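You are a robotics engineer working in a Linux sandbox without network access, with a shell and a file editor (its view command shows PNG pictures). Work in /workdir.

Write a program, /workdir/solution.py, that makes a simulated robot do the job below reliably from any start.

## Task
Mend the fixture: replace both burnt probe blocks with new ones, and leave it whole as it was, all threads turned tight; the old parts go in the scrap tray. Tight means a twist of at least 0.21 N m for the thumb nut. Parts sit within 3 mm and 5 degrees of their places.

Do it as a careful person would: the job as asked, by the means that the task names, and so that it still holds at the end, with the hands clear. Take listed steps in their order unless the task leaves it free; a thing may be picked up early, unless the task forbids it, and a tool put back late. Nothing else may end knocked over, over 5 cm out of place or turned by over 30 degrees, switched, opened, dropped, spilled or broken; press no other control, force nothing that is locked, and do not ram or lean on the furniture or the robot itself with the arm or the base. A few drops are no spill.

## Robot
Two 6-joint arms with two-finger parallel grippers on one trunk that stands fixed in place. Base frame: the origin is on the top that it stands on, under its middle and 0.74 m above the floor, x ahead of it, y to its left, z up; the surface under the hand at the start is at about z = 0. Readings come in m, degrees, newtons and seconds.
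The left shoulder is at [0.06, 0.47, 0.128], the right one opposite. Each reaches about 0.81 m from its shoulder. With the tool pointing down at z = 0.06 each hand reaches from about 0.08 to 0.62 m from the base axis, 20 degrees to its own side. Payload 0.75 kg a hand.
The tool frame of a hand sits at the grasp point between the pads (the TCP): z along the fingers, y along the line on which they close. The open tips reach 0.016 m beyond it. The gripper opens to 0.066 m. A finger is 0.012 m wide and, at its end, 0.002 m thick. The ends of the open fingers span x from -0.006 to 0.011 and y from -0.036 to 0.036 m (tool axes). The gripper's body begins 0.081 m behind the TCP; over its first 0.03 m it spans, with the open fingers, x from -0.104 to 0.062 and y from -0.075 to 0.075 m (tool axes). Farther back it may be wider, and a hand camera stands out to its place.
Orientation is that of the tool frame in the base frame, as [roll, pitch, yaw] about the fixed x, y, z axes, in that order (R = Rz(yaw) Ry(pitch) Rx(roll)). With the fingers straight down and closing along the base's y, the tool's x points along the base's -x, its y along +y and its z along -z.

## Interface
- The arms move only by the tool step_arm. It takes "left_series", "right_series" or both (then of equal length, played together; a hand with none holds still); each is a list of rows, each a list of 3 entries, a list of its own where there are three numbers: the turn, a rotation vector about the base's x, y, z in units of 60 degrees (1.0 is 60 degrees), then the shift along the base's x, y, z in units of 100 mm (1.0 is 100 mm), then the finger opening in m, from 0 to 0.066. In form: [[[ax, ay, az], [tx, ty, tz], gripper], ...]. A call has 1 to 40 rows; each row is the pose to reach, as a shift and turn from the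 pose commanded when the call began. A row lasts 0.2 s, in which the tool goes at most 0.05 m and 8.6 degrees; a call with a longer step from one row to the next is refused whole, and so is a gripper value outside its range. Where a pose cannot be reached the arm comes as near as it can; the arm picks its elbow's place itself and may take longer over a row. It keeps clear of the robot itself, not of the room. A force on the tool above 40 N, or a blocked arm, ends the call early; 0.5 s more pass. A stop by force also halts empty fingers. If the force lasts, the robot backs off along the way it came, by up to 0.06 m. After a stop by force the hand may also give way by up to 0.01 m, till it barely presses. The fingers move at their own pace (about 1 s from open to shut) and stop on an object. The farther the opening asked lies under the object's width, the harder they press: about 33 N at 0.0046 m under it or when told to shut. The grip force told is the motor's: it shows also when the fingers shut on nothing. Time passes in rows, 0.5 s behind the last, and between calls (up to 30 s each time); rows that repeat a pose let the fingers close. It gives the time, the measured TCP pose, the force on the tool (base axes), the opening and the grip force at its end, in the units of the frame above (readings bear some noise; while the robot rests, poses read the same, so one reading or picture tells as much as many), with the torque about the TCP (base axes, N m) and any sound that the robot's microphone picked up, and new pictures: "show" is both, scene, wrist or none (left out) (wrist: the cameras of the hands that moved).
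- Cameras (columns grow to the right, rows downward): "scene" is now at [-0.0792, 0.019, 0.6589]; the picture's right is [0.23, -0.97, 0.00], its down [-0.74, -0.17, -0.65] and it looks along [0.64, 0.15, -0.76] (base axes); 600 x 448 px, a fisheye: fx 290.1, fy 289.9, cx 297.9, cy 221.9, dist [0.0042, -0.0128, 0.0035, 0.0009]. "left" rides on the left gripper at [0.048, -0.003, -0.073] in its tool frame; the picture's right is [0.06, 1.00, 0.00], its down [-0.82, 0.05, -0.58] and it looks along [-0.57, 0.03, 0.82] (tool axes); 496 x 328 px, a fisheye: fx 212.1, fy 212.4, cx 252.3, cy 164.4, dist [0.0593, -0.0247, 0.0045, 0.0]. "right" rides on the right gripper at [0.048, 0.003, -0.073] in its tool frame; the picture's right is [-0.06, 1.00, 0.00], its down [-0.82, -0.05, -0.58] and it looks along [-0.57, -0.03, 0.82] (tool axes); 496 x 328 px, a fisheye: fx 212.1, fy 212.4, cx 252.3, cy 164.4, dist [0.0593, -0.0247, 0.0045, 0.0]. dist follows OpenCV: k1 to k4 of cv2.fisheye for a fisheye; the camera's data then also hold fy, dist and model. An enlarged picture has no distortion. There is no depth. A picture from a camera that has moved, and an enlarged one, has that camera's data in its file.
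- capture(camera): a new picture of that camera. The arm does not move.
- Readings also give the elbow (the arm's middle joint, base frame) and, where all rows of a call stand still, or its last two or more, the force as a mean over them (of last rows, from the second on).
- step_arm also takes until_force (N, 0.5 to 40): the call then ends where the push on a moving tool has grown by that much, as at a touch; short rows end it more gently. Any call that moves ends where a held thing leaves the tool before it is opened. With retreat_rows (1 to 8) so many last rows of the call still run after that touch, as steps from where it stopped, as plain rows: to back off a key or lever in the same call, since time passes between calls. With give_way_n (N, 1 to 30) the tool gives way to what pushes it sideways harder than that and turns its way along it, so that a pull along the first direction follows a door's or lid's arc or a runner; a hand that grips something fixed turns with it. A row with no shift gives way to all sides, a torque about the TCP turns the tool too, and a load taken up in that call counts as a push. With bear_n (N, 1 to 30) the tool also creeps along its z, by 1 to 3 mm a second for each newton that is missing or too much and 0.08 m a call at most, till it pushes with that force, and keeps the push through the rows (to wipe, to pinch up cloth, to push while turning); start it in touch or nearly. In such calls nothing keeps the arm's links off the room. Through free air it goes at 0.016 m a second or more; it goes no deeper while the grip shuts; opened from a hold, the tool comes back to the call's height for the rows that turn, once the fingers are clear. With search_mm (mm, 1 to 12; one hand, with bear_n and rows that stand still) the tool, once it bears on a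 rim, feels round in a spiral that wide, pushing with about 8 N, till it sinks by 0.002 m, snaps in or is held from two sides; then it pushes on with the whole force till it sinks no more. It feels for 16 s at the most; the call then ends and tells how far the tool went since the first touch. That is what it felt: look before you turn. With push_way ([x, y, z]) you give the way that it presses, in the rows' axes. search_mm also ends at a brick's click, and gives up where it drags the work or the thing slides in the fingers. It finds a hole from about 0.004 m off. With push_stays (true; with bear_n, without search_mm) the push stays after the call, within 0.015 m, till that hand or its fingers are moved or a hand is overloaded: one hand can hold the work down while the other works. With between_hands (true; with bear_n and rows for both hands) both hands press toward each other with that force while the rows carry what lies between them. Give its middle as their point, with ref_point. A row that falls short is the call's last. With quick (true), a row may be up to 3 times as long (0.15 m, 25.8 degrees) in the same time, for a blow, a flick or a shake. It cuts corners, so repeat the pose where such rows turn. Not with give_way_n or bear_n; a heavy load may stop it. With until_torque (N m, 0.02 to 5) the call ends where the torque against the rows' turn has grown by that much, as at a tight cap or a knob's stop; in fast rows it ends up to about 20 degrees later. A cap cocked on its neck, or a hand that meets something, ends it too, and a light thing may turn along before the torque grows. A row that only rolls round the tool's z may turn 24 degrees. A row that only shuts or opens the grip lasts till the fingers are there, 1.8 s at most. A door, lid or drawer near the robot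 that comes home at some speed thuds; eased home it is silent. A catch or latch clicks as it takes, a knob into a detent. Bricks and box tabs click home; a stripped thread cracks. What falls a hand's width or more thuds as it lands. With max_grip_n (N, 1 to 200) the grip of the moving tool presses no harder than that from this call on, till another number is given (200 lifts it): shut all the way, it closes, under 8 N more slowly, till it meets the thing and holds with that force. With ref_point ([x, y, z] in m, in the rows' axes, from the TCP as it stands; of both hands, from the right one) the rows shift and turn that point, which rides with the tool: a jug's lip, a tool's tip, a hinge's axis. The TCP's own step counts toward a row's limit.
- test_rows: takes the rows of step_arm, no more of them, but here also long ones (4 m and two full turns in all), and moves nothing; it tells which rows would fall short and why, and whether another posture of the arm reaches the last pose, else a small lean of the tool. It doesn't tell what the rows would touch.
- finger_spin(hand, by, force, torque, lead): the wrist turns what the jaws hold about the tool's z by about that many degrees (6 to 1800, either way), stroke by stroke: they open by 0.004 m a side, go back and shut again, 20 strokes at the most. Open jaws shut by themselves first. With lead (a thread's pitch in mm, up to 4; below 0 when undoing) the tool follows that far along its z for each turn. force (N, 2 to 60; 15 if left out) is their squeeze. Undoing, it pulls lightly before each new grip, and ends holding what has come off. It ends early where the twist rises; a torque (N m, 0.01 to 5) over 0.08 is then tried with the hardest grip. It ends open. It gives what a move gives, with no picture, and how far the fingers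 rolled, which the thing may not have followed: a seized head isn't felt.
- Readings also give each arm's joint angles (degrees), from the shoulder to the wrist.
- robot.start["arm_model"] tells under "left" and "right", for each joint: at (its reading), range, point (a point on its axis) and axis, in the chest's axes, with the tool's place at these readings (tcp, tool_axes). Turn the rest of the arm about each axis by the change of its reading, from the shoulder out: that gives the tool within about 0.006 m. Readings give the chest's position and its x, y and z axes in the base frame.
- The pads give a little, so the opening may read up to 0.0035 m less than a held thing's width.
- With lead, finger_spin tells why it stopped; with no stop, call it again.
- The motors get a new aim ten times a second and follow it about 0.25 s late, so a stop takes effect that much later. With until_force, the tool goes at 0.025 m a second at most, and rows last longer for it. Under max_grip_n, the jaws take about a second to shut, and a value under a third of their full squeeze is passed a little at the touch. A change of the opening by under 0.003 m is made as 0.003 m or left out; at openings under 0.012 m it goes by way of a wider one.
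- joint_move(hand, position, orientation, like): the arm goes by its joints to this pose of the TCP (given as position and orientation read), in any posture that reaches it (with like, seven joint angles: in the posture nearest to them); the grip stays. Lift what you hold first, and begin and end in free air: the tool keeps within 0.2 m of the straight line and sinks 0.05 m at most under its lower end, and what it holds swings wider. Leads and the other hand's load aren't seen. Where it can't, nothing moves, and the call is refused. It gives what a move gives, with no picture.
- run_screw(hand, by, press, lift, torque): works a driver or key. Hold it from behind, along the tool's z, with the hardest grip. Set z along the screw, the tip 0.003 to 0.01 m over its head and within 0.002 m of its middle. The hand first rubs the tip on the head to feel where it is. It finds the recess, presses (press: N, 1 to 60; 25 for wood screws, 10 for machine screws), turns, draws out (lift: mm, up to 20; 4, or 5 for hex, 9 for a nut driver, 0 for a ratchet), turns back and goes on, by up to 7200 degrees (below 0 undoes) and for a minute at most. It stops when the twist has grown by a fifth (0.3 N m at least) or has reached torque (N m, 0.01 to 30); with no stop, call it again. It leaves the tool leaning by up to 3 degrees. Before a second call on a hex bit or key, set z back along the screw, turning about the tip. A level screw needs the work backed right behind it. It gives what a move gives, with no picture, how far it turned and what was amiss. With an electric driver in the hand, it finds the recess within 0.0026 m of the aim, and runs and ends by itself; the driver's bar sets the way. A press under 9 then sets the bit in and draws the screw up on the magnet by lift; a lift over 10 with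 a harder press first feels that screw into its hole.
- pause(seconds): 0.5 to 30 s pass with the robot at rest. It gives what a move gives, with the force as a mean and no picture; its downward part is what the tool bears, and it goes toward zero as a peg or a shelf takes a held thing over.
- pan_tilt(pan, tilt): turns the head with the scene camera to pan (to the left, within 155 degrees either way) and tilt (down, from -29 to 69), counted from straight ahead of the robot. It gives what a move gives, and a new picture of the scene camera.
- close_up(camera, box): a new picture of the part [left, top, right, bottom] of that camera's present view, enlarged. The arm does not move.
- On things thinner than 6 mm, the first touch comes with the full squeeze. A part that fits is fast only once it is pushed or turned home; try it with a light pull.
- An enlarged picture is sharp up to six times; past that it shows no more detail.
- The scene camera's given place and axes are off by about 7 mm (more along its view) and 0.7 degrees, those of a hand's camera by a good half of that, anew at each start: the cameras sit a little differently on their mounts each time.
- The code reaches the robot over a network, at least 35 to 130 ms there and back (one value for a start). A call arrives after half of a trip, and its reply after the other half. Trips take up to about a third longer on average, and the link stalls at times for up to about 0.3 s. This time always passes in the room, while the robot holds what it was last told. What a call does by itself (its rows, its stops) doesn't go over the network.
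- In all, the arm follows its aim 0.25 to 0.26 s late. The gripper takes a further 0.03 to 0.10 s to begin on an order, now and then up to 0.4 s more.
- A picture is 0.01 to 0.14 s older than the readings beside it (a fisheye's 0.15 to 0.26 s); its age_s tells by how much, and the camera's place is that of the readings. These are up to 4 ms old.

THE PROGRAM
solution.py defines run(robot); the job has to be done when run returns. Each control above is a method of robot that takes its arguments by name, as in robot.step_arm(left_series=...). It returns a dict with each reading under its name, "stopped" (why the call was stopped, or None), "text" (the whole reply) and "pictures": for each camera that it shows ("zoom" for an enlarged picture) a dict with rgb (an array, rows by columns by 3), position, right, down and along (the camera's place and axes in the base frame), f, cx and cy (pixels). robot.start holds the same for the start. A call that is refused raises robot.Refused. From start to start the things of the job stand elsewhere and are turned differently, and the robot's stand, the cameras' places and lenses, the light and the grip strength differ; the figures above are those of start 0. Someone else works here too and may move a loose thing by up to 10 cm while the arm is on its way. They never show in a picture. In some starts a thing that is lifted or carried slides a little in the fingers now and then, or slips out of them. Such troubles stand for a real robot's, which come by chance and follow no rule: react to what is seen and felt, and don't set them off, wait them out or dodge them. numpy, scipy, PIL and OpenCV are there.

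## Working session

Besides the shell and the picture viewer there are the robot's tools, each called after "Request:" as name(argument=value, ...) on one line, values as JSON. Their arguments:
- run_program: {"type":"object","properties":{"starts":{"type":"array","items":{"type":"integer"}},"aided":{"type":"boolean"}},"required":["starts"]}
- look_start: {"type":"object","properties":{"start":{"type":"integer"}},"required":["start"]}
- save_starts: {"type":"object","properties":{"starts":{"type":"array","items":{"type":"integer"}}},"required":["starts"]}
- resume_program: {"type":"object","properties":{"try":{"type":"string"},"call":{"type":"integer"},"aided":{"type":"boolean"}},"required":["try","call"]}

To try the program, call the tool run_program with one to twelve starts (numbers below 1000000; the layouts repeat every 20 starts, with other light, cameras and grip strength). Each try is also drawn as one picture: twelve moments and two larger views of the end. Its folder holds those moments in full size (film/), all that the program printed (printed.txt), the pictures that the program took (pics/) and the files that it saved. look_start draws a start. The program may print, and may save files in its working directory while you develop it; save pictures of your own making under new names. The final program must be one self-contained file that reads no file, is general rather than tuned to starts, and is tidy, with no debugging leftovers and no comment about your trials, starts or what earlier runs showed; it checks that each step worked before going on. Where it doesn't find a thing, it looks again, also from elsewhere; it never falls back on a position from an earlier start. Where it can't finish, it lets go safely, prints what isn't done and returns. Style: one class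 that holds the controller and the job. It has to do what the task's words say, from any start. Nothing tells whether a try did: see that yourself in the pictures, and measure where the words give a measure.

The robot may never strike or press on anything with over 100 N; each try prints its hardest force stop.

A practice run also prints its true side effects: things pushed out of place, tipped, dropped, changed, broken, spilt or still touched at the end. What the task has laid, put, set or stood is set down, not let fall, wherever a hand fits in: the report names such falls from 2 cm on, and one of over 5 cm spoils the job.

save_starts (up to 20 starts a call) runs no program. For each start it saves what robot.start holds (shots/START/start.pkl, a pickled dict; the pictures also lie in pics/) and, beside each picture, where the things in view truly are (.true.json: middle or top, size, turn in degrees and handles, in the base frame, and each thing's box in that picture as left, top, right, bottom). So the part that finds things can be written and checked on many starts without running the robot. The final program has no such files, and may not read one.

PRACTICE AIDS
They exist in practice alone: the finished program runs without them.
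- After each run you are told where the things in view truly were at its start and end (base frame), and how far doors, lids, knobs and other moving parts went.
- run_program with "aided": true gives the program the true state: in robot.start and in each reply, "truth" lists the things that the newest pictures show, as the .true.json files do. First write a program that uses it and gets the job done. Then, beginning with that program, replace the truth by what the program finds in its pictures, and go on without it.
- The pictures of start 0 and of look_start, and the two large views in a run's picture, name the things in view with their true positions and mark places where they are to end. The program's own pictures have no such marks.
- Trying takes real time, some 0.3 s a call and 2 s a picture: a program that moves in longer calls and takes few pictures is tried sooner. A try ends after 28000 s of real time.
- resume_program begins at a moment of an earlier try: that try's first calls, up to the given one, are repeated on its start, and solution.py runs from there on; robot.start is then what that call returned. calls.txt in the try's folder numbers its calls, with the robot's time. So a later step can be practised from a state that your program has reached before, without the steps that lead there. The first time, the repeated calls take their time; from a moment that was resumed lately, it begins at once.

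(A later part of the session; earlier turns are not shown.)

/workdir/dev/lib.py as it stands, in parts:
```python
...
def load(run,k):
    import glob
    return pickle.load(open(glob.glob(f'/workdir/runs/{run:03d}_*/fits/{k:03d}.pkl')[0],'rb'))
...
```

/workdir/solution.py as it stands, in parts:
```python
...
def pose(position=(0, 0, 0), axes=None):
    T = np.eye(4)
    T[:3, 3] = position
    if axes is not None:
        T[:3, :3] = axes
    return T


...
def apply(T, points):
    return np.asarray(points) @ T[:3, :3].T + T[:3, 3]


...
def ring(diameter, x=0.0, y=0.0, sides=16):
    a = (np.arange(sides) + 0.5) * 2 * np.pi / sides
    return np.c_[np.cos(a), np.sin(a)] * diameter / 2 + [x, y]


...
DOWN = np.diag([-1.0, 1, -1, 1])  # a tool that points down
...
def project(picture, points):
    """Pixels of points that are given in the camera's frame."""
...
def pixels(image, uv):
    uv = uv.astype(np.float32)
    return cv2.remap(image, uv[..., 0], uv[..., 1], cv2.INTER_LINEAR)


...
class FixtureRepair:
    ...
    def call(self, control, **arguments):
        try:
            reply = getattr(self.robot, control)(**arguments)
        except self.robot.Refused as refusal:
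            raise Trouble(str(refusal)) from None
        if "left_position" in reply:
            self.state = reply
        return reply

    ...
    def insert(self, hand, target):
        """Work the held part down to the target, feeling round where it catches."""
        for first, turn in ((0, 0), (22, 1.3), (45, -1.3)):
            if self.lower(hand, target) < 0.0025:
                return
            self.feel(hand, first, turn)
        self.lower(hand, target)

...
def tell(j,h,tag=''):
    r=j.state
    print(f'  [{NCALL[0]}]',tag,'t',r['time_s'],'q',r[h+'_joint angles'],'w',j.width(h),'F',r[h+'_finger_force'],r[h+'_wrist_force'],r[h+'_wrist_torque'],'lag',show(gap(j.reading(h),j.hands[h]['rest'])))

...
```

Request:
run_program(starts=[49,50,21,23,25,27,28,31,32,34,39])

```text
start 49: the program ran to its end; ended at 1495 s after 641 calls; force stops 0; side effects: none; picture: runs/031_start49/film.png
truly, at the start (base frame, m): probe block middle [0.078, -0.185, 0.023], turned -91.0 degrees; probe block middle [0.125, 0.05, 0.049], turned -90.0 degrees; probe block middle [0.077, -0.245, 0.023], turned -91.0 degrees; guide plate middle [0.125, 0.05, 0.053], turned -90.0 degrees; nest plate middle [0.125, 0.05, 0.063], turned -90.0 degrees; thumb nut middle [0.125, 0.12, 0.075], turned -90.0 degrees; thumb nut middle [0.125, -0.02, 0.075], turned -90.0 degrees; burnt probe block middle [0.125, 0.084, 0.049], turned -90.0 degrees; burnt probe block middle [0.125, 0.016, 0.049], turned -90.0 degrees; scrap tray inside top [0.205, 0.32, 0.004], turned -90.0 degrees; leaflet middle [0.431, 0.138, 0.133], turned -80.0 degrees; scrap tray middle [0.205, 0.32, 0.013], turned -90.0 degrees; block tray middle [0.078, -0.215, 0.008], turned -91.0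 degrees
truly, at the end (base frame, m): probe block middle [0.125, 0.084, 0.049], turned -90.0 degrees; probe block middle [0.125, 0.05, 0.049], turned -90.0 degrees; probe block middle [0.125, 0.016, 0.049], turned -90.0 degrees; guide plate middle [0.125, 0.051, 0.053], turned -90.0 degrees; nest plate middle [0.125, 0.051, 0.063], turned -90.0 degrees; thumb nut middle [0.125, 0.12, 0.075], turned 159.0 degrees; thumb nut middle [0.125, -0.02, 0.075], turned 170.0 degrees; burnt probe block middle [0.206, 0.295, 0.023], turned -89.0 degrees; burnt probe block middle [0.203, 0.353, 0.023], turned -90.0 degrees; scrap tray inside top [0.205, 0.32, 0.004], turned -90.0 degrees; scrap tray middle [0.205, 0.32, 0.013], turned -90.0 degrees; leaflet middle [0.431, 0.138, 0.133], turned -80.0 degrees; block tray middle [0.078, -0.215, 0.008], turned -91.0 degrees
Trouble: row 1 steps farther than a row can; nothing moved.
The fixture is mended.

start 50: the program ran to its end; ended at 1319 s after 564 calls; force stops 0; side effects: none; picture: runs/031_start50/film.png
truly, at the start (base frame, m): probe block middle [0.169, -0.248, 0.023], turned -103.0 degrees; probe block middle [0.125, 0.05, 0.049], turned -90.0 degrees; probe block middle [0.155, -0.306, 0.023], turned -103.0 degrees; guide plate middle [0.125, 0.05, 0.053], turned -90.0 degrees; nest plate middle [0.125, 0.05, 0.063], turned -90.0 degrees; thumb nut middle [0.125, 0.12, 0.075], turned -90.0 degrees; thumb nut middle [0.125, -0.02, 0.075], turned -90.0 degrees; burnt probe block middle [0.125, 0.084, 0.049], turned -90.0 degrees; burnt probe block middle [0.125, 0.016, 0.049], turned -90.0 degrees; scrap tray inside top [0.205, 0.32, 0.004], turned -90.0 degrees; leaflet middle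 [0.427, -0.005, 0.133], turned -80.0 degrees; block tray middle [0.162, -0.277, 0.008], turned -103.0 degrees; scrap tray middle [0.205, 0.32, 0.013], turned -90.0 degrees
truly, at the end (base frame, m): probe block middle [0.125, 0.084, 0.049], turned -89.0 degrees; probe block middle [0.125, 0.05, 0.049], turned -90.0 degrees; probe block middle [0.125, 0.016, 0.049], turned -90.0 degrees; guide plate middle [0.125, 0.051, 0.053], turned -90.0 degrees; nest plate middle [0.125, 0.051, 0.063], turned -90.0 degrees; thumb nut middle [0.125, 0.12, 0.075], turned -157.0 degrees; thumb nut middle [0.125, -0.02, 0.075], turned -168.0 degrees; burnt probe block middle [0.204, 0.29, 0.023], turned -90.0 degrees; burnt probe block middle [0.203, 0.351, 0.023], turned -90.0 degrees; scrap tray inside top [0.205, 0.32, 0.004], turned -90.0 degrees; scrap tray middle [0.205, 0.32, 0.013], turned -90.0 degrees; block tray middle [0.162, -0.277, 0.008], turned -103.0 degrees
The fixture is mended.

start 21: the program ran to its end; ended at 1345 s after 559 calls; force stops 0; side effects: none; picture: runs/031_start21/film.png
truly, at the start (base frame, m): probe block middle [0.339, -0.281, 0.023], turned -108.0 degrees; probe block middle [0.275, -0.05, 0.049], turned -90.0 degrees; probe block middle [0.32, -0.338, 0.023], turned -108.0 degrees; guide plate middle [0.275, -0.05, 0.053], turned -90.0 degrees; nest plate middle [0.275, -0.05, 0.063], turned -90.0 degrees; thumb nut middle [0.275, 0.02, 0.075], turned -90.0 degrees; thumb nut middle [0.275, -0.12, 0.075], turned -90.0 degrees; burnt probe block middle [0.275, -0.016, 0.049], turned -90.0 degrees; burnt probe block middle [0.275, -0.084, 0.049], turned -90.0 degrees; scrap tray inside top [0.355,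 0.22, 0.004], turned -90.0 degrees; block tray middle [0.329, -0.309, 0.008], turned -108.0 degrees; scrap tray middle [0.355, 0.22, 0.013], turned -90.0 degrees; leaflet middle [0.606, -0.04, 0.133], turned -90.0 degrees
truly, at the end (base frame, m): probe block middle [0.275, -0.016, 0.049], turned -90.0 degrees; probe block middle [0.275, -0.05, 0.049], turned -90.0 degrees; probe block middle [0.275, -0.084, 0.049], turned -90.0 degrees; guide plate middle [0.275, -0.051, 0.053], turned -90.0 degrees; nest plate middle [0.275, -0.051, 0.063], turned -90.0 degrees; thumb nut middle [0.275, 0.02, 0.075], turned 176.0 degrees; thumb nut middle [0.275, -0.12, 0.075], turned 145.0 degrees; burnt probe block middle [0.356, 0.193, 0.023], turned -89.0 degrees; burnt probe block middle [0.354, 0.253, 0.023], turned -89.0 degrees; scrap tray inside top [0.355, 0.22, 0.004], turned -90.0 degrees; block tray middle [0.329, -0.309, 0.008], turned -108.0 degrees; scrap tray middle [0.355, 0.22, 0.013], turned -90.0 degrees
The fixture is mended.

start 23: the program ran to its end; ended at 1515 s after 616 calls; force stops 0; side effects: none; picture: runs/031_start23/film.png
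truly, at the start (base frame, m): probe block middle [0.219, -0.234, 0.023], turned -122.0 degrees; probe block middle [0.225, 0.0, 0.049], turned -90.0 degrees; probe block middle [0.187, -0.284, 0.023], turned -122.0 degrees; guide plate middle [0.225, 0.0, 0.053], turned -90.0 degrees; nest plate middle [0.225, 0.0, 0.063], turned -90.0 degrees; thumb nut middle [0.225, 0.07, 0.075], turned -90.0 degrees; thumb nut middle [0.225, -0.07, 0.075], turned -90.0 degrees; burnt probe block middle [0.225, 0.034, 0.049], turned -90.0 degrees; burnt probe block middle [0.225, -0.034, 0.049], turned -90.0 degrees; scrap tray inside top [0.305, 0.27, 0.004], turned -90.0 degrees; leaflet middle [0.515, -0.091, 0.133], turned -100.0 degrees; scrap tray middle [0.305, 0.27, 0.013], turned -90.0 degrees; block tray middle [0.203, -0.259, 0.008], turned -122.0 degrees
truly, at the end (base frame, m): probe block middle [0.225, 0.034, 0.049], turned -90.0 degrees; probe block middle [0.225, 0.0, 0.049], turned -90.0 degrees; probe block middle [0.225, -0.034, 0.049], turned -90.0 degrees; guide plate middle [0.225, 0.001, 0.053], turned -90.0 degrees; nest plate middle [0.224, 0.001, 0.063], turned -90.0 degrees; thumb nut middle [0.225, 0.07, 0.075], turned -116.0 degrees; thumb nut middle [0.225, -0.07, 0.075], turned 25.0 degrees; burnt probe block middle [0.304, 0.245, 0.023], turned -89.0 degrees; burnt probe block middle [0.304, 0.304, 0.023], turned -89.0 degrees; scrap tray inside top [0.305, 0.27, 0.004], turned -90.0 degrees; scrap tray middle [0.305, 0.27, 0.013], turned -90.0 degrees; block tray middle [0.203, -0.259, 0.008], turned -122.0 degrees
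Trouble: the nut left the fingers.
Trouble: stopped in row 14 (right hand): the arm was blocked (hand on something outside); the commanded pose i
The fixture is mended.

start 25: the program ran to its end; ended at 1415 s after 576 calls; force stops 0; side effects: none; picture: runs/031_start25/film.png
truly, at the start (base frame, m): probe block middle [0.229, -0.28, 0.023], turned -76.0 degrees; probe block middle [0.175, -0.05, 0.049], turned -90.0 degrees; probe block middle [0.243, -0.339, 0.023], turned -76.0 degrees; guide plate middle [0.175, -0.05, 0.053], turned -90.0 degrees; nest plate middle [0.175, -0.05, 0.063], turned -90.0 degrees; thumb nut middle [0.175, 0.02, 0.075], turned -90.0 degrees; thumb nut middle [0.175, -0.12, 0.075], turned -90.0 degrees; burnt probe block middle [0.175, -0.016, 0.049], turned -90.0 degrees; burnt probe block middle [0.175, -0.084, 0.049], turned -90.0 degrees; scrap tray inside top [0.255, 0.22, 0.004], turned -90.0 degrees; scrap tray middle [0.255, 0.22, 0.013], turned -90.0 degrees; block tray middle [0.236, -0.31, 0.008], turned -76.0 degrees; leaflet middle [0.496, -0.129, 0.133], turned -89.0 degrees
truly, at the end (base frame, m): probe block middle [0.175, -0.016, 0.049], turned -90.0 degrees; probe block middle [0.175, -0.05, 0.049], turned -90.0 degrees; probe block middle [0.175, -0.084, 0.049], turned -90.0 degrees; guide plate middle [0.175, -0.051, 0.053], turned -90.0 degrees; nest plate middle [0.175, -0.051, 0.063], turned -90.0 degrees; thumb nut middle [0.175, 0.02, 0.075], turned 168.0 degrees; thumb nut middle [0.175, -0.12, 0.075], turned -176.0 degrees; burnt probe block middle [0.255, 0.196, 0.023], turned -90.0 degrees; burnt probe block middle [0.255, 0.255, 0.023], turned -90.0 degrees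; scrap tray inside top [0.255, 0.22, 0.004], turned -90.0 degrees; block tray middle [0.236, -0.31, 0.008], turned -76.0 degrees; scrap tray middle [0.255, 0.22, 0.013], turned -90.0 degrees; leaflet middle [0.496, -0.129, 0.133], turned -89.0 degrees
Trouble: stopped in row 15 (left hand): the arm was blocked (hand on something outside); the commanded pose is
The fixture is mended.

start 27: the program ran to its end; ended at 1296 s after 546 calls; force stops 0; side effects: none; picture: runs/031_start27/film.png
truly, at the start (base frame, m): probe block middle [0.273, -0.329, 0.023], turned -107.0 degrees; probe block middle [0.175, -0.05, 0.049], turned -90.0 degrees; probe block middle [0.256, -0.386, 0.023], turned -107.0 degrees; guide plate middle [0.175, -0.05, 0.053], turned -90.0 degrees; nest plate middle [0.175, -0.05, 0.063], turned -90.0 degrees; thumb nut middle [0.175, 0.02, 0.075], turned -90.0 degrees; thumb nut middle [0.175, -0.12, 0.075], turned -90.0 degrees; burnt probe block middle [0.175, -0.016, 0.049], turned -90.0 degrees; burnt probe block middle [0.175, -0.084, 0.049], turned -90.0 degrees; scrap tray inside top [0.255, 0.22, 0.004], turned -90.0 degrees; block tray middle [0.264, -0.357, 0.008], turned -107.0 degrees; leaflet middle [0.504, -0.102, 0.133], turned -87.0 degrees; scrap tray middle [0.255, 0.22, 0.013], turned -90.0 degrees
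truly, at the end (base frame, m): probe block middle [0.175, -0.084, 0.049], turned -90.0 degrees; probe block middle [0.175, -0.05, 0.049], turned -90.0 degrees; probe block middle [0.175, -0.016, 0.049], turned -90.0 degrees; guide plate middle [0.175, -0.051, 0.053], turned -90.0 degrees; nest plate middle [0.175, -0.05, 0.063], turned -90.0 degrees; thumb nut middle [0.175, 0.02, 0.075], turned -169.0 degrees; thumb nut middle [0.175, -0.12, 0.075], turned -147.0 degrees; burnt probe block middle [0.257, 0.197, 0.023], turned -89.0 degrees; burnt probe block middle [0.253, 0.259, 0.023], turned -89.0 degrees; scrap tray inside top [0.255, 0.22, 0.004], turned -90.0 degrees; block tray middle [0.264, -0.357, 0.008], turned -107.0 degrees; scrap tray middle [0.255, 0.22, 0.013], turned -90.0 degrees
The fixture is mended.

start 28: the program ran to its end; ended at 1392 s after 561 calls; force stops 0; side effects: none; picture: runs/031_start28/film.png
truly, at the start (base frame, m): probe block middle [0.184, -0.281, 0.023], turned -126.0 degrees; probe block middle [0.225, -0.05, 0.049], turned -90.0 degrees; probe block middle [0.149, -0.33, 0.023], turned -126.0 degrees; guide plate middle [0.225, -0.05, 0.053], turned -90.0 degrees; nest plate middle [0.225, -0.05, 0.063], turned -90.0 degrees; thumb nut middle [0.225, 0.02, 0.075], turned -90.0 degrees; thumb nut middle [0.225, -0.12, 0.075], turned -90.0 degrees; burnt probe block middle [0.225, -0.016, 0.049], turned -90.0 degrees; burnt probe block middle [0.225, -0.084, 0.049], turned -90.0 degrees; scrap tray inside top [0.305, 0.22, 0.004], turned -90.0 degrees; scrap tray middle [0.305, 0.22, 0.013], turned -90.0 degrees; block tray middle [0.167, -0.305, 0.008], turned -126.0 degrees; leaflet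 middle [0.504, -0.163, 0.133], turned -98.0 degrees
truly, at the end (base frame, m): probe block middle [0.225, -0.016, 0.049], turned -90.0 degrees; probe block middle [0.225, -0.05, 0.049], turned -90.0 degrees; probe block middle [0.225, -0.084, 0.049], turned -90.0 degrees; guide plate middle [0.225, -0.05, 0.053], turned -90.0 degrees; nest plate middle [0.225, -0.05, 0.063], turned -90.0 degrees; thumb nut middle [0.225, 0.02, 0.075], turned -142.0 degrees; thumb nut middle [0.225, -0.12, 0.075], turned -167.0 degrees; burnt probe block middle [0.306, 0.192, 0.023], turned -89.0 degrees; burnt probe block middle [0.307, 0.251, 0.023], turned -89.0 degrees; scrap tray inside top [0.305, 0.22, 0.004], turned -90.0 degrees; block tray middle [0.166, -0.305, 0.008], turned -126.0 degrees; scrap tray middle [0.305, 0.22, 0.013], turned -90.0 degrees; leaflet middle [0.504, -0.163, 0.133], turned -98.0 degrees
The fixture is mended.

start 31: the program ran to its end; ended at 1337 s after 583 calls; force stops 7, the hardest at 46 N; side effects: none; picture: runs/031_start31/film.png
truly, at the start (base frame, m): probe block middle [0.156, -0.232, 0.023], turned -61.0 degrees; probe block middle [0.225, 0.0, 0.049], turned -90.0 degrees; probe block middle [0.185, -0.284, 0.023], turned -61.0 degrees; guide plate middle [0.225, 0.0, 0.053], turned -90.0 degrees; nest plate middle [0.225, 0.0, 0.063], turned -90.0 degrees; thumb nut middle [0.225, 0.07, 0.075], turned -90.0 degrees; thumb nut middle [0.225, -0.07, 0.075], turned -90.0 degrees; burnt probe block middle [0.225, 0.034, 0.049], turned -90.0 degrees; burnt probe block middle [0.225, -0.034, 0.049], turned -90.0 degrees; scrap tray inside top [0.305, 0.27, 0.004], turned -90.0 degrees; leaflet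 middle [0.498, -0.006, 0.133], turned -91.0 degrees; block tray middle [0.171, -0.258, 0.008], turned -61.0 degrees; scrap tray middle [0.305, 0.27, 0.013], turned -90.0 degrees
truly, at the end (base frame, m): probe block middle [0.225, 0.034, 0.049], turned -90.0 degrees; probe block middle [0.225, 0.0, 0.049], turned -90.0 degrees; probe block middle [0.225, -0.034, 0.049], turned -90.0 degrees; guide plate middle [0.225, 0.0, 0.053], turned -90.0 degrees; nest plate middle [0.225, 0.0, 0.063], turned -90.0 degrees; thumb nut middle [0.19, 0.187, 0.008], turned -131.0 degrees; thumb nut middle [0.23, -0.216, 0.008], turned 89.0 degrees; burnt probe block middle [0.303, 0.244, 0.023], turned -90.0 degrees; burnt probe block middle [0.303, 0.303, 0.023], turned -90.0 degrees; scrap tray inside top [0.305, 0.27, 0.004], turned -90.0 degrees; scrap tray middle [0.305, 0.27, 0.013], turned -90.0 degrees; block tray middle [0.171, -0.258, 0.008], turned -61.0 degrees
d): the force on the tool passed its limit at 42 N (the readings are from 
Trouble: stopped in row 8 (right hand): the force on the tool passed its limit at 42 N (the readings are from 
Trouble: stopped in row 3 (right hand): the force on the tool passed its limit at 44 N (the readings are from 
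Trouble: stopped in row 3 (right hand): the force on the tool passed its limit at 42 N (the readings are from 
Trouble: stopped in row 2 (right hand): the force on the tool passed its limit at 40 N (the readings are from 
Trouble: stopped in row 4 (right hand): the force on the tool passed its limit at 43 N (the readings are from 
Giving up: a step failed 8 times. Not done: screw the nuts down tight.

start 32: the program ran to its end; ended at 1289 s after 544 calls; force stops 0; side effects: none; picture: runs/031_start32/film.png
truly, at the start (base frame, m): probe block middle [0.334, -0.258, 0.023], turned -128.0 degrees; probe block middle [0.275, -0.05, 0.049], turned -90.0 degrees; probe block middle [0.297, -0.305, 0.023], turned -128.0 degrees; guide plate middle [0.275, -0.05, 0.053], turned -90.0 degrees; nest plate middle [0.275, -0.05, 0.063], turned -90.0 degrees; thumb nut middle [0.275, 0.02, 0.075], turned -90.0 degrees; thumb nut middle [0.275, -0.12, 0.075], turned -90.0 degrees; burnt probe block middle [0.275, -0.016, 0.049], turned -90.0 degrees; burnt probe block middle [0.275, -0.084, 0.049], turned -90.0 degrees; scrap tray inside top [0.355, 0.22, 0.004], turned -90.0 degrees; block tray middle [0.315, -0.281, 0.008], turned -128.0 degrees; scrap tray middle [0.355, 0.22, 0.013], turned -90.0 degrees; leaflet middle [0.577, -0.111, 0.133], turned -101.0 degrees
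truly, at the end (base frame, m): probe block middle [0.275, -0.016, 0.049], turned -90.0 degrees; probe block middle [0.275, -0.05, 0.049], turned -90.0 degrees; probe block middle [0.275, -0.084, 0.049], turned -90.0 degrees; guide plate middle [0.275, -0.051, 0.053], turned -90.0 degrees; nest plate middle [0.275, -0.051, 0.063], turned -90.0 degrees; thumb nut middle [0.275, 0.02, 0.075], turned -154.0 degrees; thumb nut middle [0.275, -0.12, 0.075], turned -175.0 degrees; burnt probe block middle [0.357, 0.195, 0.023], turned -88.0 degrees; burnt probe block middle [0.356, 0.255, 0.023], turned -89.0 degrees; scrap tray inside top [0.355, 0.22, 0.004], turned -90.0 degrees; block tray middle [0.315, -0.281, 0.008], turned -128.0 degrees; scrap tray middle [0.355, 0.22, 0.013], turned -90.0 degrees
The fixture is mended.

start 34: the program ran to its end; ended at 1456 s after 629 calls; force stops 0; side effects: none; picture: runs/031_start34/film.png
truly, at the start (base frame, m): probe block middle [0.315, -0.281, 0.023], turned -70.0 degrees; probe block middle [0.325, -0.1, 0.049], turned -90.0 degrees; probe block middle [0.335, -0.338, 0.023], turned -70.0 degrees; guide plate middle [0.325, -0.1, 0.053], turned -90.0 degrees; nest plate middle [0.325, -0.1, 0.063], turned -90.0 degrees; thumb nut middle [0.325, -0.03, 0.075], turned -90.0 degrees; thumb nut middle [0.325, -0.17, 0.075], turned -90.0 degrees; burnt probe block middle [0.325, -0.066, 0.049], turned -90.0 degrees; burnt probe block middle [0.325, -0.134, 0.049], turned -90.0 degrees; scrap tray inside top [0.405, 0.17, 0.004], turned -90.0 degrees; block tray middle [0.325, -0.31, 0.008], turned -70.0 degrees; scrap tray middle [0.405, 0.17, 0.013], turned -90.0 degrees
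truly, at the end (base frame, m): probe block middle [0.325, -0.066, 0.049], turned -90.0 degrees; probe block middle [0.325, -0.1, 0.049], turned -90.0 degrees; probe block middle [0.325, -0.134, 0.049], turned -90.0 degrees; guide plate middle [0.325, -0.1, 0.053], turned -90.0 degrees; nest plate middle [0.325, -0.1, 0.063], turned -90.0 degrees; thumb nut middle [0.325, -0.03, 0.075], turned 112.0 degrees; thumb nut middle [0.325, -0.17, 0.075], turned -176.0 degrees; burnt probe block middle [0.403, 0.141, 0.023], turned -89.0 degrees; burnt probe block middle [0.403, 0.201, 0.023], turned -89.0 degrees; scrap tray inside top [0.405, 0.17, 0.004], turned -90.0 degrees; block tray middle [0.325, -0.31, 0.008], turned -70.0 degrees; scrap tray middle [0.405, 0.17, 0.013], turned -90.0 degrees
Trouble: the guide plate isn't where it was.
Trouble: row 1 steps farther than a row can; nothing moved.
The fixture is mended.

start 39: the program ran to its end; ended at 1396 s after 582 calls; force stops 0; side effects: none; picture: runs/031_start39/film.png
truly, at the start (base frame, m): probe block middle [0.252, -0.356, 0.023], turned -68.0 degrees; probe block middle [0.275, -0.1, 0.049], turned -90.0 degrees; probe block middle [0.274, -0.411, 0.023], turned -68.0 degrees; guide plate middle [0.275, -0.1, 0.053], turned -90.0 degrees; nest plate middle [0.275, -0.1, 0.063], turned -90.0 degrees; thumb nut middle [0.275, -0.03, 0.075], turned -90.0 degrees; thumb nut middle [0.275, -0.17, 0.075], turned -90.0 degrees; burnt probe block middle [0.275, -0.066, 0.049], turned -90.0 degrees; burnt probe block middle [0.275, -0.134, 0.049], turned -90.0 degrees; scrap tray inside top [0.355, 0.17, 0.004], turned -90.0 degrees; block tray middle [0.263, -0.384, 0.008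], turned -68.0 degrees; leaflet middle [0.529, -0.163, 0.133], turned -88.0 degrees; scrap tray middle [0.355, 0.17, 0.013], turned -90.0 degrees
truly, at the end (base frame, m): probe block middle [0.275, -0.066, 0.049], turned -90.0 degrees; probe block middle [0.275, -0.1, 0.049], turned -90.0 degrees; probe block middle [0.275, -0.134, 0.049], turned -90.0 degrees; guide plate middle [0.275, -0.1, 0.053], turned -90.0 degrees; nest plate middle [0.275, -0.1, 0.063], turned -90.0 degrees; thumb nut middle [0.275, -0.03, 0.075], turned -151.0 degrees; thumb nut middle [0.275, -0.17, 0.075], turned -175.0 degrees; burnt probe block middle [0.353, 0.146, 0.023], turned -90.0 degrees; burnt probe block middle [0.354, 0.205, 0.023], turned -89.0 degrees; scrap tray inside top [0.355, 0.17, 0.004], turned -90.0 degrees; block tray middle [0.263, -0.384, 0.008], turned -68.0 degrees; scrap tray middle [0.355, 0.17, 0.013], turned -90.0 degrees; leaflet middle [0.529, -0.163, 0.133], turned -88.0 degrees
The fixture is mended.
```

```bash
cd /workdir; cp -r dev dev_old4; grep -n -B14 -A22 -m1 "Trouble" runs/031_start31/log.txt | cut -c1-165
```

```text
154-   [278] fit#61 sight_held share 0.85 d [ 0.    0.02  0.14 -0.04  0.2   0.04]
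155-   [278] sight_held tips in part [-0.21 -0.36  9.63] pitch -0.0 heading 90.2
156-== [281] t=686.1 put_on ['right', 'block'] -> 
157-   [282] fit#62 sight_fixture share 0.88 d [-0.01 -0.62  0.51 -0.08  0.05 -0.09]
158-   [282] fit#63 sight_fixture share 0.86 d [-0.01  0.08 -0.08 -0.02 -0.08  0.08]
159-   [282] fit#64 sight_seated share 0.98 d [ 0.33  0.24  0.   -0.29  0.12  0.01]
160-   [282] sight_seated block True raised 0.0
161-== [282] t=686.1 put_back ['block'] -> 
162-   [289] fit#65 sight_loose share 1.00 d [-0.01  0.    0.06  0.33  0.15  0.04] [ 180. -289.    1.] lean 0 merit 0.69
163-   [289] fit#66 sight_loose share 1.00 d [ 0.    0.    0.03  0.02  0.   -0.18] [ 180. -289.    1.] lean 1 merit 0.67
164-   [289] search_view block True [ 180.03 -289.19    0.82] lean 0 heading 29
165-   [289] choose_grasp [ 178.25 -285.95   26.32] pitch 0 heading 119 roll 0 need 0 (0.05, True)
166-   [293] t=710.4 settle right n=2 ok=True miss [-1.17 -0.76 -1.11 -0.16  0.22 -0.17]
167-   [294] fit#67 sight_loose share 0.00 d [-0.  0.  0.  0.  0. -0.] [ 177. -292.    1.] lean 0 merit 0.00
168:Trouble: the block isn't where it was.
169-== [297] t=714.2 free_hands [] -> 
170-   [299] fit#68 sight_loose share 0.00 d [-0.13  0.   -0.05  0.   -0.   -0.04] [ 199. -274.    1.] lean 0 merit 0.00
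171-   [299] fit#69 sight_loose share 0.97 d [ 0.    0.04 -0.03  0.36  0.06  0.34] [ 154. -235.    0.] lean 0 merit 0.58
172-   [299] fit#70 sight_loose share 0.99 d [ 0.   -0.   -0.03 -0.09  0.07 -0.  ] [ 154. -235.    0.] lean 2 merit 0.62
173-   [299] search_view block True [ 153.66 -235.02    0.47] lean 0 heading 28
174-== [299] t=716.8 look_for ['block'] -> 
175-   [307] fit#71 sight_loose share 1.00 d [-0.24  0.11 -0.34  0.41  0.18 -0.01] [ 153. -237.    0.] lean 0 merit 0.71
176-   [307] search_view block True [ 153.4  -237.04    0.14] lean 0 heading 28
177-   [307] choose_grasp [ 151.67 -233.76   25.64] pitch 0 heading 118 roll 0 need 0 (0.05, True)
178-   [311] t=739.1 settle right n=1 ok=True miss [ 0.58  0.33  0.37  0.22 -0.17 -0.12]
179-   [312] fit#72 sight_loose share 0.99 d [-0.15 -0.    1.9   0.32  0.16  0.04] [ 154. -237.    2.] lean 0 merit 0.75
180-   [314] t=748.0 settle right n=2 ok=True miss [-0.09 -0.04  0.5   0.09 -0.12  0.05]
181-== [316] t=751.3 pick_up ['right', 'block'] -> True
182-   [319] fit#73 sight_held share 0.93 d [ 0.78 -0.19 -0.28 -0.09  0.04  0.06]
183-   [319] sight_held tips in part [-0.19  0.7   9.72] pitch 0.1 heading 90.1
184-   [321] t=765.2 settle right n=2 ok=True miss [-0.01 -0.38  0.66 -0.07  0.1  -0.08]
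185-   [322] fit#74 sight_held share 0.99 d [ 0.1  -0.03 -0.09 -0.    0.16  0.14]
186-   [322] sight_held tips in part [-0.22  0.81  9.63] pitch -0.0 heading 90.2
187-   [322] fit#75 sight_fixture share 0.92 d [ 0.04 -0.09 -0.46  0.11  0.2  -0.07]
188-   [322] fit#76 sight_fixture share 0.95 d [-0.06 -0.02 -0.08  0.04 -0.03  0.05]
189-   [326] t=781.9 settle right n=4 ok=True miss [ 0.12 -0.65 -1.15 -0.07 -0.08  0.01]
190-   [330] lower -0.1 lag 5.4
```

```bash
cd /workdir; for s in 49 34; do grep -n -B5 -A3 "steps farther" runs/031_start$s/log.txt | cut -c1-165; done; for s in 23 25; do grep -n -B7 -A4 "Trouble: stopped" runs/031_start$s/log.txt | cut -c1-165; done
```

```text
292-   [515] t=1206.7 settle left n=2 ok=True miss [ 1.27 -0.32 -0.72  0.07 -0.18 -0.04]
293-   [516] fit#112 sight_held share 1.00 d [-0.35 -0.13  0.3   0.03 -0.45 -1.31]
294-   [516] sight_held tips in part [-0.24 -1.34  4.52] pitch -0.1 heading 87.7
295-   [516] fit#113 sight_fixture share 0.88 d [ 0.01  0.17 -0.23 -0.31 -0.05  0.09]
296-   [516] fit#114 sight_fixture share 0.86 d [-0.04 -0.14  0.03  0.1   0.01 -0.06]
297:Trouble: row 1 steps farther than a row can; nothing moved.
298-   [517] free_spot [-80. 168.]
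299-   [521] fit#115 sight_held share 0.93 d [ 0.03 -0.07  0.59 -0.01  1.64 -2.1 ]
300-   [521] sight_held tips in part [-0.17 -1.33  5.22] pitch -1.7 heading 85.6
283-   [459] t=1032.2 settle right n=2 ok=True miss [ 0.5   0.01 -0.75 -0.07 -0.05 -0.21]
284-   [460] fit#108 sight_held share 1.00 d [-0.05  0.14  0.02 -0.02  0.12  1.05]
285-   [460] sight_held tips in part [0.5  0.09 5.05] pitch -1.1 heading -176.0
286-   [460] fit#109 sight_fixture share 0.98 d [-0.3  -0.36 -0.3   0.06 -0.03  0.03]
287-   [460] fit#110 sight_fixture share 1.00 d [ 0.04  0.08  0.02 -0.1   0.01 -0.04]
288:Trouble: row 1 steps farther than a row can; nothing moved.
289-   [462] free_spot [ 130. -150.]
290-   [465] fit#111 sight_held share 1.00 d [-0.03  0.    0.01 -0.   -0.18  0.38]
291-   [465] sight_held tips in part [0.53 0.07 5.05] pitch -0.9 heading -175.6
293-   [488] roll_back raised 0.0 off [ 0.23  0.94 -1.14] lean 179.7
294-   [490] roll_back raised 0.0 off [ 0.05 -1.29 -3.01] lean 179.6
295-   [492] roll_back raised 0.0 off [ 0.52 -1.53 -3.24] lean 179.5
296-   [494] roll_back raised 0.0 off [ 0.68 -0.62 -3.44] lean 179.6
297-   [496] roll_back raised 0.0 off [-0.42 -0.92 -3.71] lean 179.4
298-   [497] STOPPED step_arm stopped in row 28 (right hand): the torque grew by the amount asked; the commanded pose is
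299-   [498] STOPPED step_arm stopped in row 14 (right hand): the arm was blocked (hand on something outside); the comma
300:Trouble: stopped in row 14 (right hand): the arm was blocked (hand on something outside); the commanded pose is now the measured one.
301-== [503] t=1250.0 free_hands [] -> 
302-   [505] fit#118 sight_fixture share 0.90 d [-1.45 -0.41  0.41  0.1  -0.24  0.1 ]
303-   [505] fit#119 sight_fixture share 1.00 d [ 0.01 -0.15  0.06  0.01  0.   -0.02]
304-   [505] fit#120 sight_seated share 0.89 d [ 0.27 -0.28 -4.    0.19  0.09 -0.43]
328-   [522] roll_back raised 4.5 off [ 1.28 -0.35 -0.83] lean 179.9
329-   [524] roll_back raised 3.4 off [ 1.09 -0.36 -1.58] lean 179.9
330-   [526] roll_back raised 2.2 off [ 1.82 -0.95  0.29] lean 179.8
331-   [528] roll_back raised 1.1 off [ 1.1  -0.35  0.2 ] lean 179.9
332-   [530] roll_back raised 0.0 off [-0.   -0.28 -1.72] lean 180.0
333-   [531] STOPPED step_arm stopped in row 29 (left hand): the torque grew by the amount asked; the commanded pose is 
334-   [532] STOPPED step_arm stopped in row 15 (left hand): the arm was blocked (hand on something outside); the comman
335:Trouble: stopped in row 15 (left hand): the arm was blocked (hand on something outside); the commanded pose is now the measured one.
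336-== [537] t=1345.3 free_hands [] -> 
337-   [540] fit#127 sight_fixture share 0.93 d [-0.33  0.75  0.25 -0.12  0.11  0.08]
338-   [540] fit#128 sight_fixture share 0.95 d [-0.02  0.13  0.21  0.04 -0.01  0.06]
339-   [540] fit#129 sight_seated share 0.92 d [ 0.14  0.03 -0.48 -0.15  0.05 -0.06]
```

```bash
cd /workdir; grep -n "Trouble\|^==" runs/031_start31/log.txt | sed -n 24,70p | cut -c1-120; echo; grep -n -B16 -A2 -m1 "passed its limit" runs/031_start31/log.txt | cut -c1-165; sed -n 272,292p runs/031_start23/log.txt | cut -c1-150;  sed -n 304,322p runs/031_start23/log.txt | cut -c1-150
```

```text
156:== [281] t=686.1 put_on ['right', 'block'] -> 
161:== [282] t=686.1 put_back ['block'] -> 
168:Trouble: the block isn't where it was.
169:== [297] t=714.2 free_hands [] -> 
174:== [299] t=716.8 look_for ['block'] -> 
181:== [316] t=751.3 pick_up ['right', 'block'] -> True
194:== [334] t=798.5 put_on ['right', 'block'] -> 
199:== [335] t=798.5 put_back ['block'] -> 
206:== [352] t=837.7 pick_up ['right', 'guide plate'] -> True
217:== [371] t=883.6 put_on ['right', 'guide plate'] -> 
222:== [372] t=883.6 put_back ['guide plate'] -> 
229:== [389] t=922.4 pick_up ['right', 'nest plate'] -> True
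240:== [407] t=964.3 put_on ['right', 'nest plate'] -> 
245:== [408] t=964.3 put_back ['nest plate'] -> 
252:== [422] t=994.1 pick_up ['right', 'nut'] -> True
254:Trouble: the nut left the fingers.
255:== [426] t=1000.4 free_hands [] -> 
259:== [431] t=1007.7 look_for ['nut'] -> 
266:Trouble: stopped in row 3 (right hand): the force on the tool passed its limit at 46 N (the readings are from after 
267:== [450] t=1051.4 free_hands [] -> 
270:== [452] t=1053.6 look_for ['nut'] -> 
277:Trouble: stopped in row 8 (right hand): the force on the tool passed its limit at 42 N (the readings are from after 
278:== [471] t=1094.6 free_hands [] -> 
281:== [473] t=1096.8 look_for ['nut'] -> 
288:Trouble: stopped in row 8 (right hand): the force on the tool passed its limit at 42 N (the readings are from after 
289:== [493] t=1142.0 free_hands [] -> 
292:== [495] t=1144.2 look_for ['nut'] -> 
299:Trouble: stopped in row 3 (right hand): the force on the tool passed its limit at 44 N (the readings are from after 
300:== [514] t=1186.8 free_hands [] -> 
303:== [516] t=1189.0 look_for ['nut'] -> 
310:Trouble: stopped in row 3 (right hand): the force on the tool passed its limit at 42 N (the readings are from after 
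311:== [536] t=1233.4 free_hands [] -> 
314:== [538] t=1235.5 look_for ['nut'] -> 
321:Trouble: stopped in row 2 (right hand): the force on the tool passed its limit at 40 N (the readings are from after 
322:== [559] t=1283.8 free_hands [] -> 
325:== [561] t=1285.8 look_for ['nut'] -> 
332:Trouble: stopped in row 4 (right hand): the force on the tool passed its limit at 43 N (the readings are from after 
334:== [581] t=1332.4 free_hands [] -> 

249-   [418] t=985.8 settle right n=2 ok=True miss [-0.08 -1.28 -1.12 -0.19  0.11  0.23]
250-   [419] fit#98 sight_loose share 0.95 d [ 0.34  0.98  1.47 -0.13 -0.01 -1.05] [ 255. -186.   -0.] lean 0 merit 0.58
251-   [420] t=990.7 settle right n=1 ok=True miss [-0.3  -0.61 -0.4  -0.08  0.1  -0.01]
252-== [422] t=994.1 pick_up ['right', 'nut'] -> True
253-   [423] STOPPED step_arm stopped in row 6 (right hand): the held thing left the tool; the commanded pose is now the
254-Trouble: the nut left the fingers.
255-== [426] t=1000.4 free_hands [] -> 
256-   [431] fit#99 sight_loose share 0.92 d [ 0.25  0.09 -0.93 -0.01  0.06  2.15] [ 225. -217.   -8.] lean 0 merit 0.57
257-   [431] fit#100 sight_loose share 0.80 d [-0.15 -0.17 -0.76  0.09 -0.12  1.28] [ 225. -215.   -7.] lean 12 merit 0.44
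258-   [431] search_view nut True [ 224.53 -217.39   -7.68] lean 0 heading 41
259-== [431] t=1007.7 look_for ['nut'] -> 
260-   [436] fit#101 sight_loose share 0.86 d [-0.56  0.13 -0.06  0.01 -0.03  0.51] [ 225. -219.   -8.] lean 0 merit 0.50
261-   [436] search_view nut True [ 225.03 -218.67   -7.73] lean 0 heading 44
262-   [436] choose_grasp [ 230.01 -217.42    9.61] pitch 8 heading 14 roll 0 need 8 (0.044, False)
263-   [441] t=1029.8 settle right n=2 ok=True miss [-0.78 -0.25  0.73  0.03  0.14 -0.51]
264-   [442] fit#102 sight_loose share 0.76 d [-0.94  0.37  1.85  0.05 -0.01  0.44] [ 226. -219.   -6.] lean 0 merit 0.43
265:   [447] STOPPED step_arm stopped in row 3 (right hand): the force on the tool passed its limit at 46 N (the reading
266-Trouble: stopped in row 3 (right hand): the force on the tool passed its limit at 46 N (the readings are from after the stop); the commanded pose is now the meas
267-== [450] t=1051.4 free_hands [] -> 
   [460] t=1086.2 settle right n=4 ok=True miss [ 0.53 -0.26 -0.07 -0.21  0.03 -0.1 ]
   [463] lower -4.9 lag 3.9
   [463] insert [ 0.35 -0.08 -4.91  0.31 -0.25 -0.35] lag 3.9
   [464] fit#110 sight_held share 0.81 d [-0.29 -0.07  0.44 -0.04  0.43 -1.53]
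   [464] sight_held tips in part [0.24 0.71 6.12] pitch -1.4 heading -94.7
== [467] t=1099.5 put_on ['right', 'nut'] -> 
   [468] fit#111 sight_fixture share 0.91 d [-0.03 -0.18  0.14 -0.1  -0.03  0.05]
   [468] fit#112 sight_fixture share 0.99 d [ 0.01 -0.06 -0.01  0.1  -0.   -0.02]
   [468] fit#113 sight_seated share 0.73 d [ 0.31  0.05  0.75 -0.02  0.12 -0.9 ]
   [468] sight_seated nut True raised 1.8
== [468] t=1099.5 put_back ['nut'] -> 
   [471] fit#114 sight_fixture share 0.96 d [-0.22  0.4  -1.5   0.02  0.07  0.27]
   [471] fit#115 sight_fixture share 0.99 d [ 0.03 -0.05 -0.09  0.07  0.   -0.03]
   [472] t=1107.4 settle right n=1 ok=True miss [ 0.44  0.69  0.9   0.15 -0.06  0.04]
   [473] fit#116 sight_fixture share 0.96 d [ 0.18 -0.2   1.34 -0.17 -0.01 -0.13]
   [473] fit#117 sight_fixture share 0.98 d [ 0.02 -0.08 -0.    0.08  0.   -0.04]
   [476] t=1120.6 settle right n=3 ok=True miss [-0.1   0.14  0.77  0.03 -0.01 -0.17]
   [483] t=1146.9 settle right n=6 ok=True miss [-0.74  0.21 -0.22 -0.26  0.1  -0.1 ]
== [483] t=1146.9 straddle ['right', 'nut'] -> 
   [484] roll_back raised 1.8 off [-0.8   0.23 -0.02] lean 179.7
   [486] roll_back raised 0.6 off [-0.5   1.52  0.22] lean 179.7
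   [505] fit#120 sight_seated share 0.89 d [ 0.27 -0.28 -4.    0.19  0.09 -0.43]
   [505] sight_seated nut True raised 0.0
== [505] t=1251.4 look_for ['nut'] -> 
== [505] t=1251.4 put_back ['nut'] -> 
   [508] fit#121 sight_fixture share 0.92 d [ 1.09  0.41 -1.71 -0.22 -0.26 -0.16]
   [508] fit#122 sight_fixture share 0.99 d [ 0.07 -0.07 -0.18  0.04  0.02 -0.02]
   [510] t=1262.9 settle right n=2 ok=True miss [ 0.42  0.03 -0.44 -0.05  0.02  0.17]
   [511] fit#123 sight_fixture share 0.92 d [ 0.41  0.31  0.64 -0.09 -0.16 -0.01]
   [511] fit#124 sight_fixture share 0.98 d [ 0.01 -0.07  0.    0.1   0.    0.01]
   [514] t=1276.1 settle right n=3 ok=True miss [-0.13 -0.4  -0.33 -0.05 -0.02  0.06]
   [518] t=1290.6 settle right n=3 ok=True miss [-0.21  0.77 -0.19  0.   -0.02 -0.16]
== [518] t=1290.6 straddle ['right', 'nut'] -> 
   [519] roll_back raised 0.0 off [-0.14  0.74 -0.3 ] lean 180.0
   [520] STOPPED step_arm stopped in row 4 (right hand): the torque grew by the amount asked; the commanded pose is 
   [521] roll_back raised 0.0 off [1.3  1.15 0.08] lean 179.6
   [538] fit#125 sight_fixture share 0.91 d [ 1.08  0.39  0.49  0.08  0.12 -1.09]
   [538] fit#126 sight_fixture share 0.99 d [ 0.09 -0.11 -0.28  0.03  0.03 -0.07]
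   [538] fit#127 sight_seated share 0.80 d [ 0.41 -0.19 -3.94 -0.26  0.13 -0.09]
   [538] sight_seated nut True raised 0.0
```

```bash
cd /workdir; python3 - <<'E'
import cv2,numpy as np,pickle,sys
sys.path.insert(0,'/workdir')
from solution import *
ims=[]
for d,n in (('031_start31',98),('031_start31',102),('031_start31',101),('031_start23',113),('031_start23',120),('031_start23',127),('031_start23',110),('031_start49',112)):
    sights,prior,*_=pickle.load(open(f'runs/{d}/fits/{n:03d}.pkl','rb'))
    v,sol=sights[0]; c=project(v,apply(inv(v['camera'])@prior,sol[0]['middle'])); r=int(v['f']*.03/norm(apply(inv(v['camera'])@prior,sol[0]['middle'])))
    im=cv2.getRectSubPix(v['rgb'],(2*r,2*r),tuple(c)); im=cv2.resize(im,(400,400),interpolation=cv2.INTER_CUBIC)
    cv2.putText(im,f'{d[-2:]} {n}',(5,20),0,.6,(255,255,0),2); ims.append(im)
cv2.imwrite('/tmp/m.png',np.vstack([np.hstack(ims[:4]),np.hstack(ims[4:])])[...,::-1])
E
```

```text
(no output)
```

View /tmp/m.png

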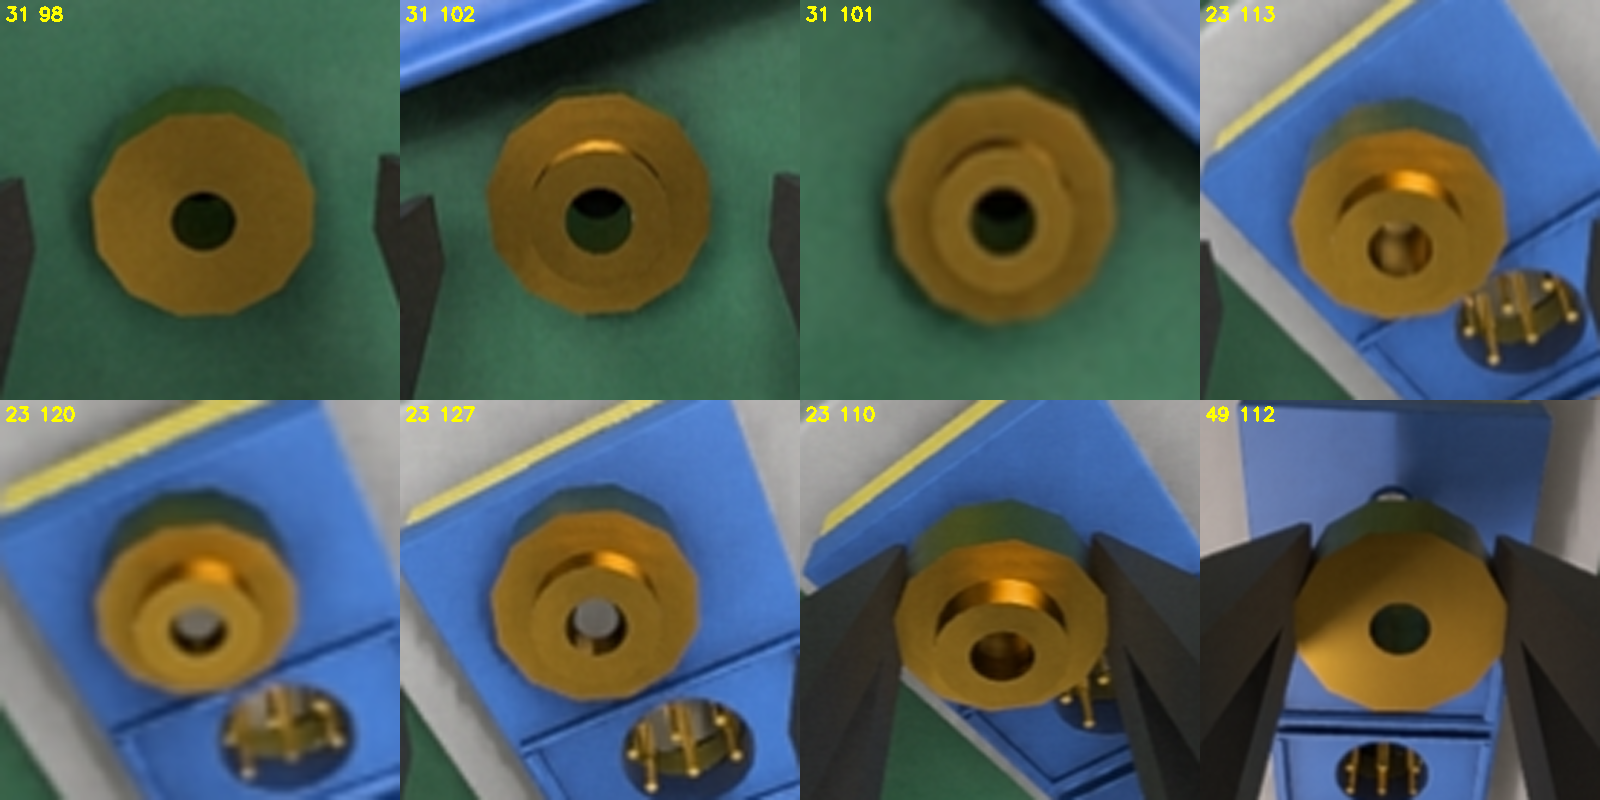

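```bash
cd /workdir
python3 - <<'E'
import cv2,numpy as np,pickle,sys,glob
sys.path.insert(0,'/workdir')
from solution import *
import solution
fit=solution._fit
for d,n in (('031_start31',102),('031_start23',113),('031_start23',127),('031_start23',110)):
    sights,prior,sigma,start,*_=pickle.load(open(f'runs/{d}/fits/{n:03d}.pkl','rb'))
    v,sol=sights[0]
    T=fit(sights,prior,sigma,start,8,.002).pose
    top=apply(T,sol[0]['top']); n_=T[:3,:3]@sol[0]['planes'][-2,:3]
    F=pose(top)@pose(axes=Rotation.align_vectors([n_],[[0,0,1]])[0].as_matrix())
    res=[]
    for h in np.arange(.002,.0075,.0005):
        row=[]
        for D in (.0088,.017,.018,.019,.020,.021):
            P=np.c_[ring(D,sides=64),np.full(64,h)]
            uv=project(v,apply(inv(v['camera'])@F,P)); g=cv2.GaussianBlur(v['rgb'].astype(np.float32),(0,0),1)
            c=uv.mean(0); nn=(uv-c)/norm(uv-c,axis=1)[:,None]
            row.append(norm(pixels(g,(uv+nn)[None])-pixels(g,(uv-nn)[None]),axis=2).mean())
        res.append(row)
    res=np.array(res); print(d,n,'hole h',2+.5*res[:,0].argmax(),'collar',[(2+.5*i,17+j) for i,j in [np.unravel_index(res[:,1:].argmax(),res[:,1:].shape)]])
# force after dithers, sag after torque stops
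Fz=[];sag=[]
for f in glob.glob('runs/03[01]*/log.pkl'):
    L=pickle.load(open(f,'rb')); t=open(f.replace('log.pkl','log.txt')).read()
    import re
    for m in re.finditer(r'\[(\d+)\] t=[\d.]+ settle (\w+)',t):
        Fz.append(L[int(m[1])-1][2][m[2]+'_wrist_force'][2])
    for i,(c,k,o) in enumerate(L[:-3]):
        if o.get('stopped') and 'torque' in o['stopped']:
            h='left' if 'left_series' in k else 'right'; p=o[h+'_position']
            sag.append((round(np.hypot(p[0]-.06,abs(p[1])-.47),2),round((L[i+1][2][h+'_position'][2]-p[2])*1000,1),round(L[i+1][1][h+'_series'][-1][1][2]*100,1),L[i+1][2][h+'_wrist_force'][2]))
print(np.percentile(Fz,[0,1,10,50,90,99,100]),len(Fz)); print(sorted(sag))
E
```

```text
031_start31 102 hole h 5.0 collar [(np.float64(5.0), np.int64(18))]
031_start23 113 hole h 5.0 collar [(np.float64(7.0), np.int64(20))]
031_start23 127 hole h 4.5 collar [(np.float64(7.0), np.int64(20))]
031_start23 110 hole h 5.0 collar [(np.float64(6.0), np.int64(19))]
[-4.  -3.1 -2.2 -0.8  0.4  1.3  3.7] 900
[(np.float64(0.32), -0.1, -0.4, 1.0), (np.float64(0.34), -0.1, 0.3, 0.7), (np.float64(0.36), 0.1, -0.0, 0.8), (np.float64(0.36), 0.1, 0.8, -0.2), (np.float64(0.36), 0.4, 1.3, -2.0), (np.float64(0.37), 0.0, 0.1, -0.9), (np.float64(0.37), 0.0, 0.7, 0.4), (np.float64(0.37), 0.1, -0.5, 0.2), (np.float64(0.38), -1.6, -0.6, -0.7), (np.float64(0.4), 0.0, -0.1, 0.5), (np.float64(0.4), 0.0, 1.0, -1.2), (np.float64(0.41), -0.6, -0.7, 0.1), (np.float64(0.41), -0.5, -0.4, 0.3), (np.float64(0.44), 0.0, -0.4, 1.8), (np.float64(0.44), 0.0, -0.1, 1.6), (np.float64(0.44), 0.5, 1.5, -2.1), (np.float64(0.45), -0.9, 0.7, -0.8), (np.float64(0.45), -0.1, 0.6, 1.4), (np.float64(0.46), -0.3, 0.2, 0.4), (np.float64(0.46), -0.1, 1.0, -0.3), (np.float64(0.47), -0.7, 0.7,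 0.9), (np.float64(0.47), -0.5, 0.1, 0.6), (np.float64(0.47), -0.3, 1.5, -1.6), (np.float64(0.47), -0.2, 1.5, -1.3), (np.float64(0.47), 0.3, 1.5, -0.7), (np.float64(0.48), 0.3, 0.5, -0.4), (np.float64(0.48), 1.2, 1.1, 0.8), (np.float64(0.49), -1.7, -0.3, 0.4), (np.float64(0.49), -0.6, -0.0, 0.7), (np.float64(0.5), 0.2, 0.3, -0.7), (np.float64(0.52), -0.1, -0.2, 1.1), (np.float64(0.52), 0.1, 1.3, -1.6)]
```

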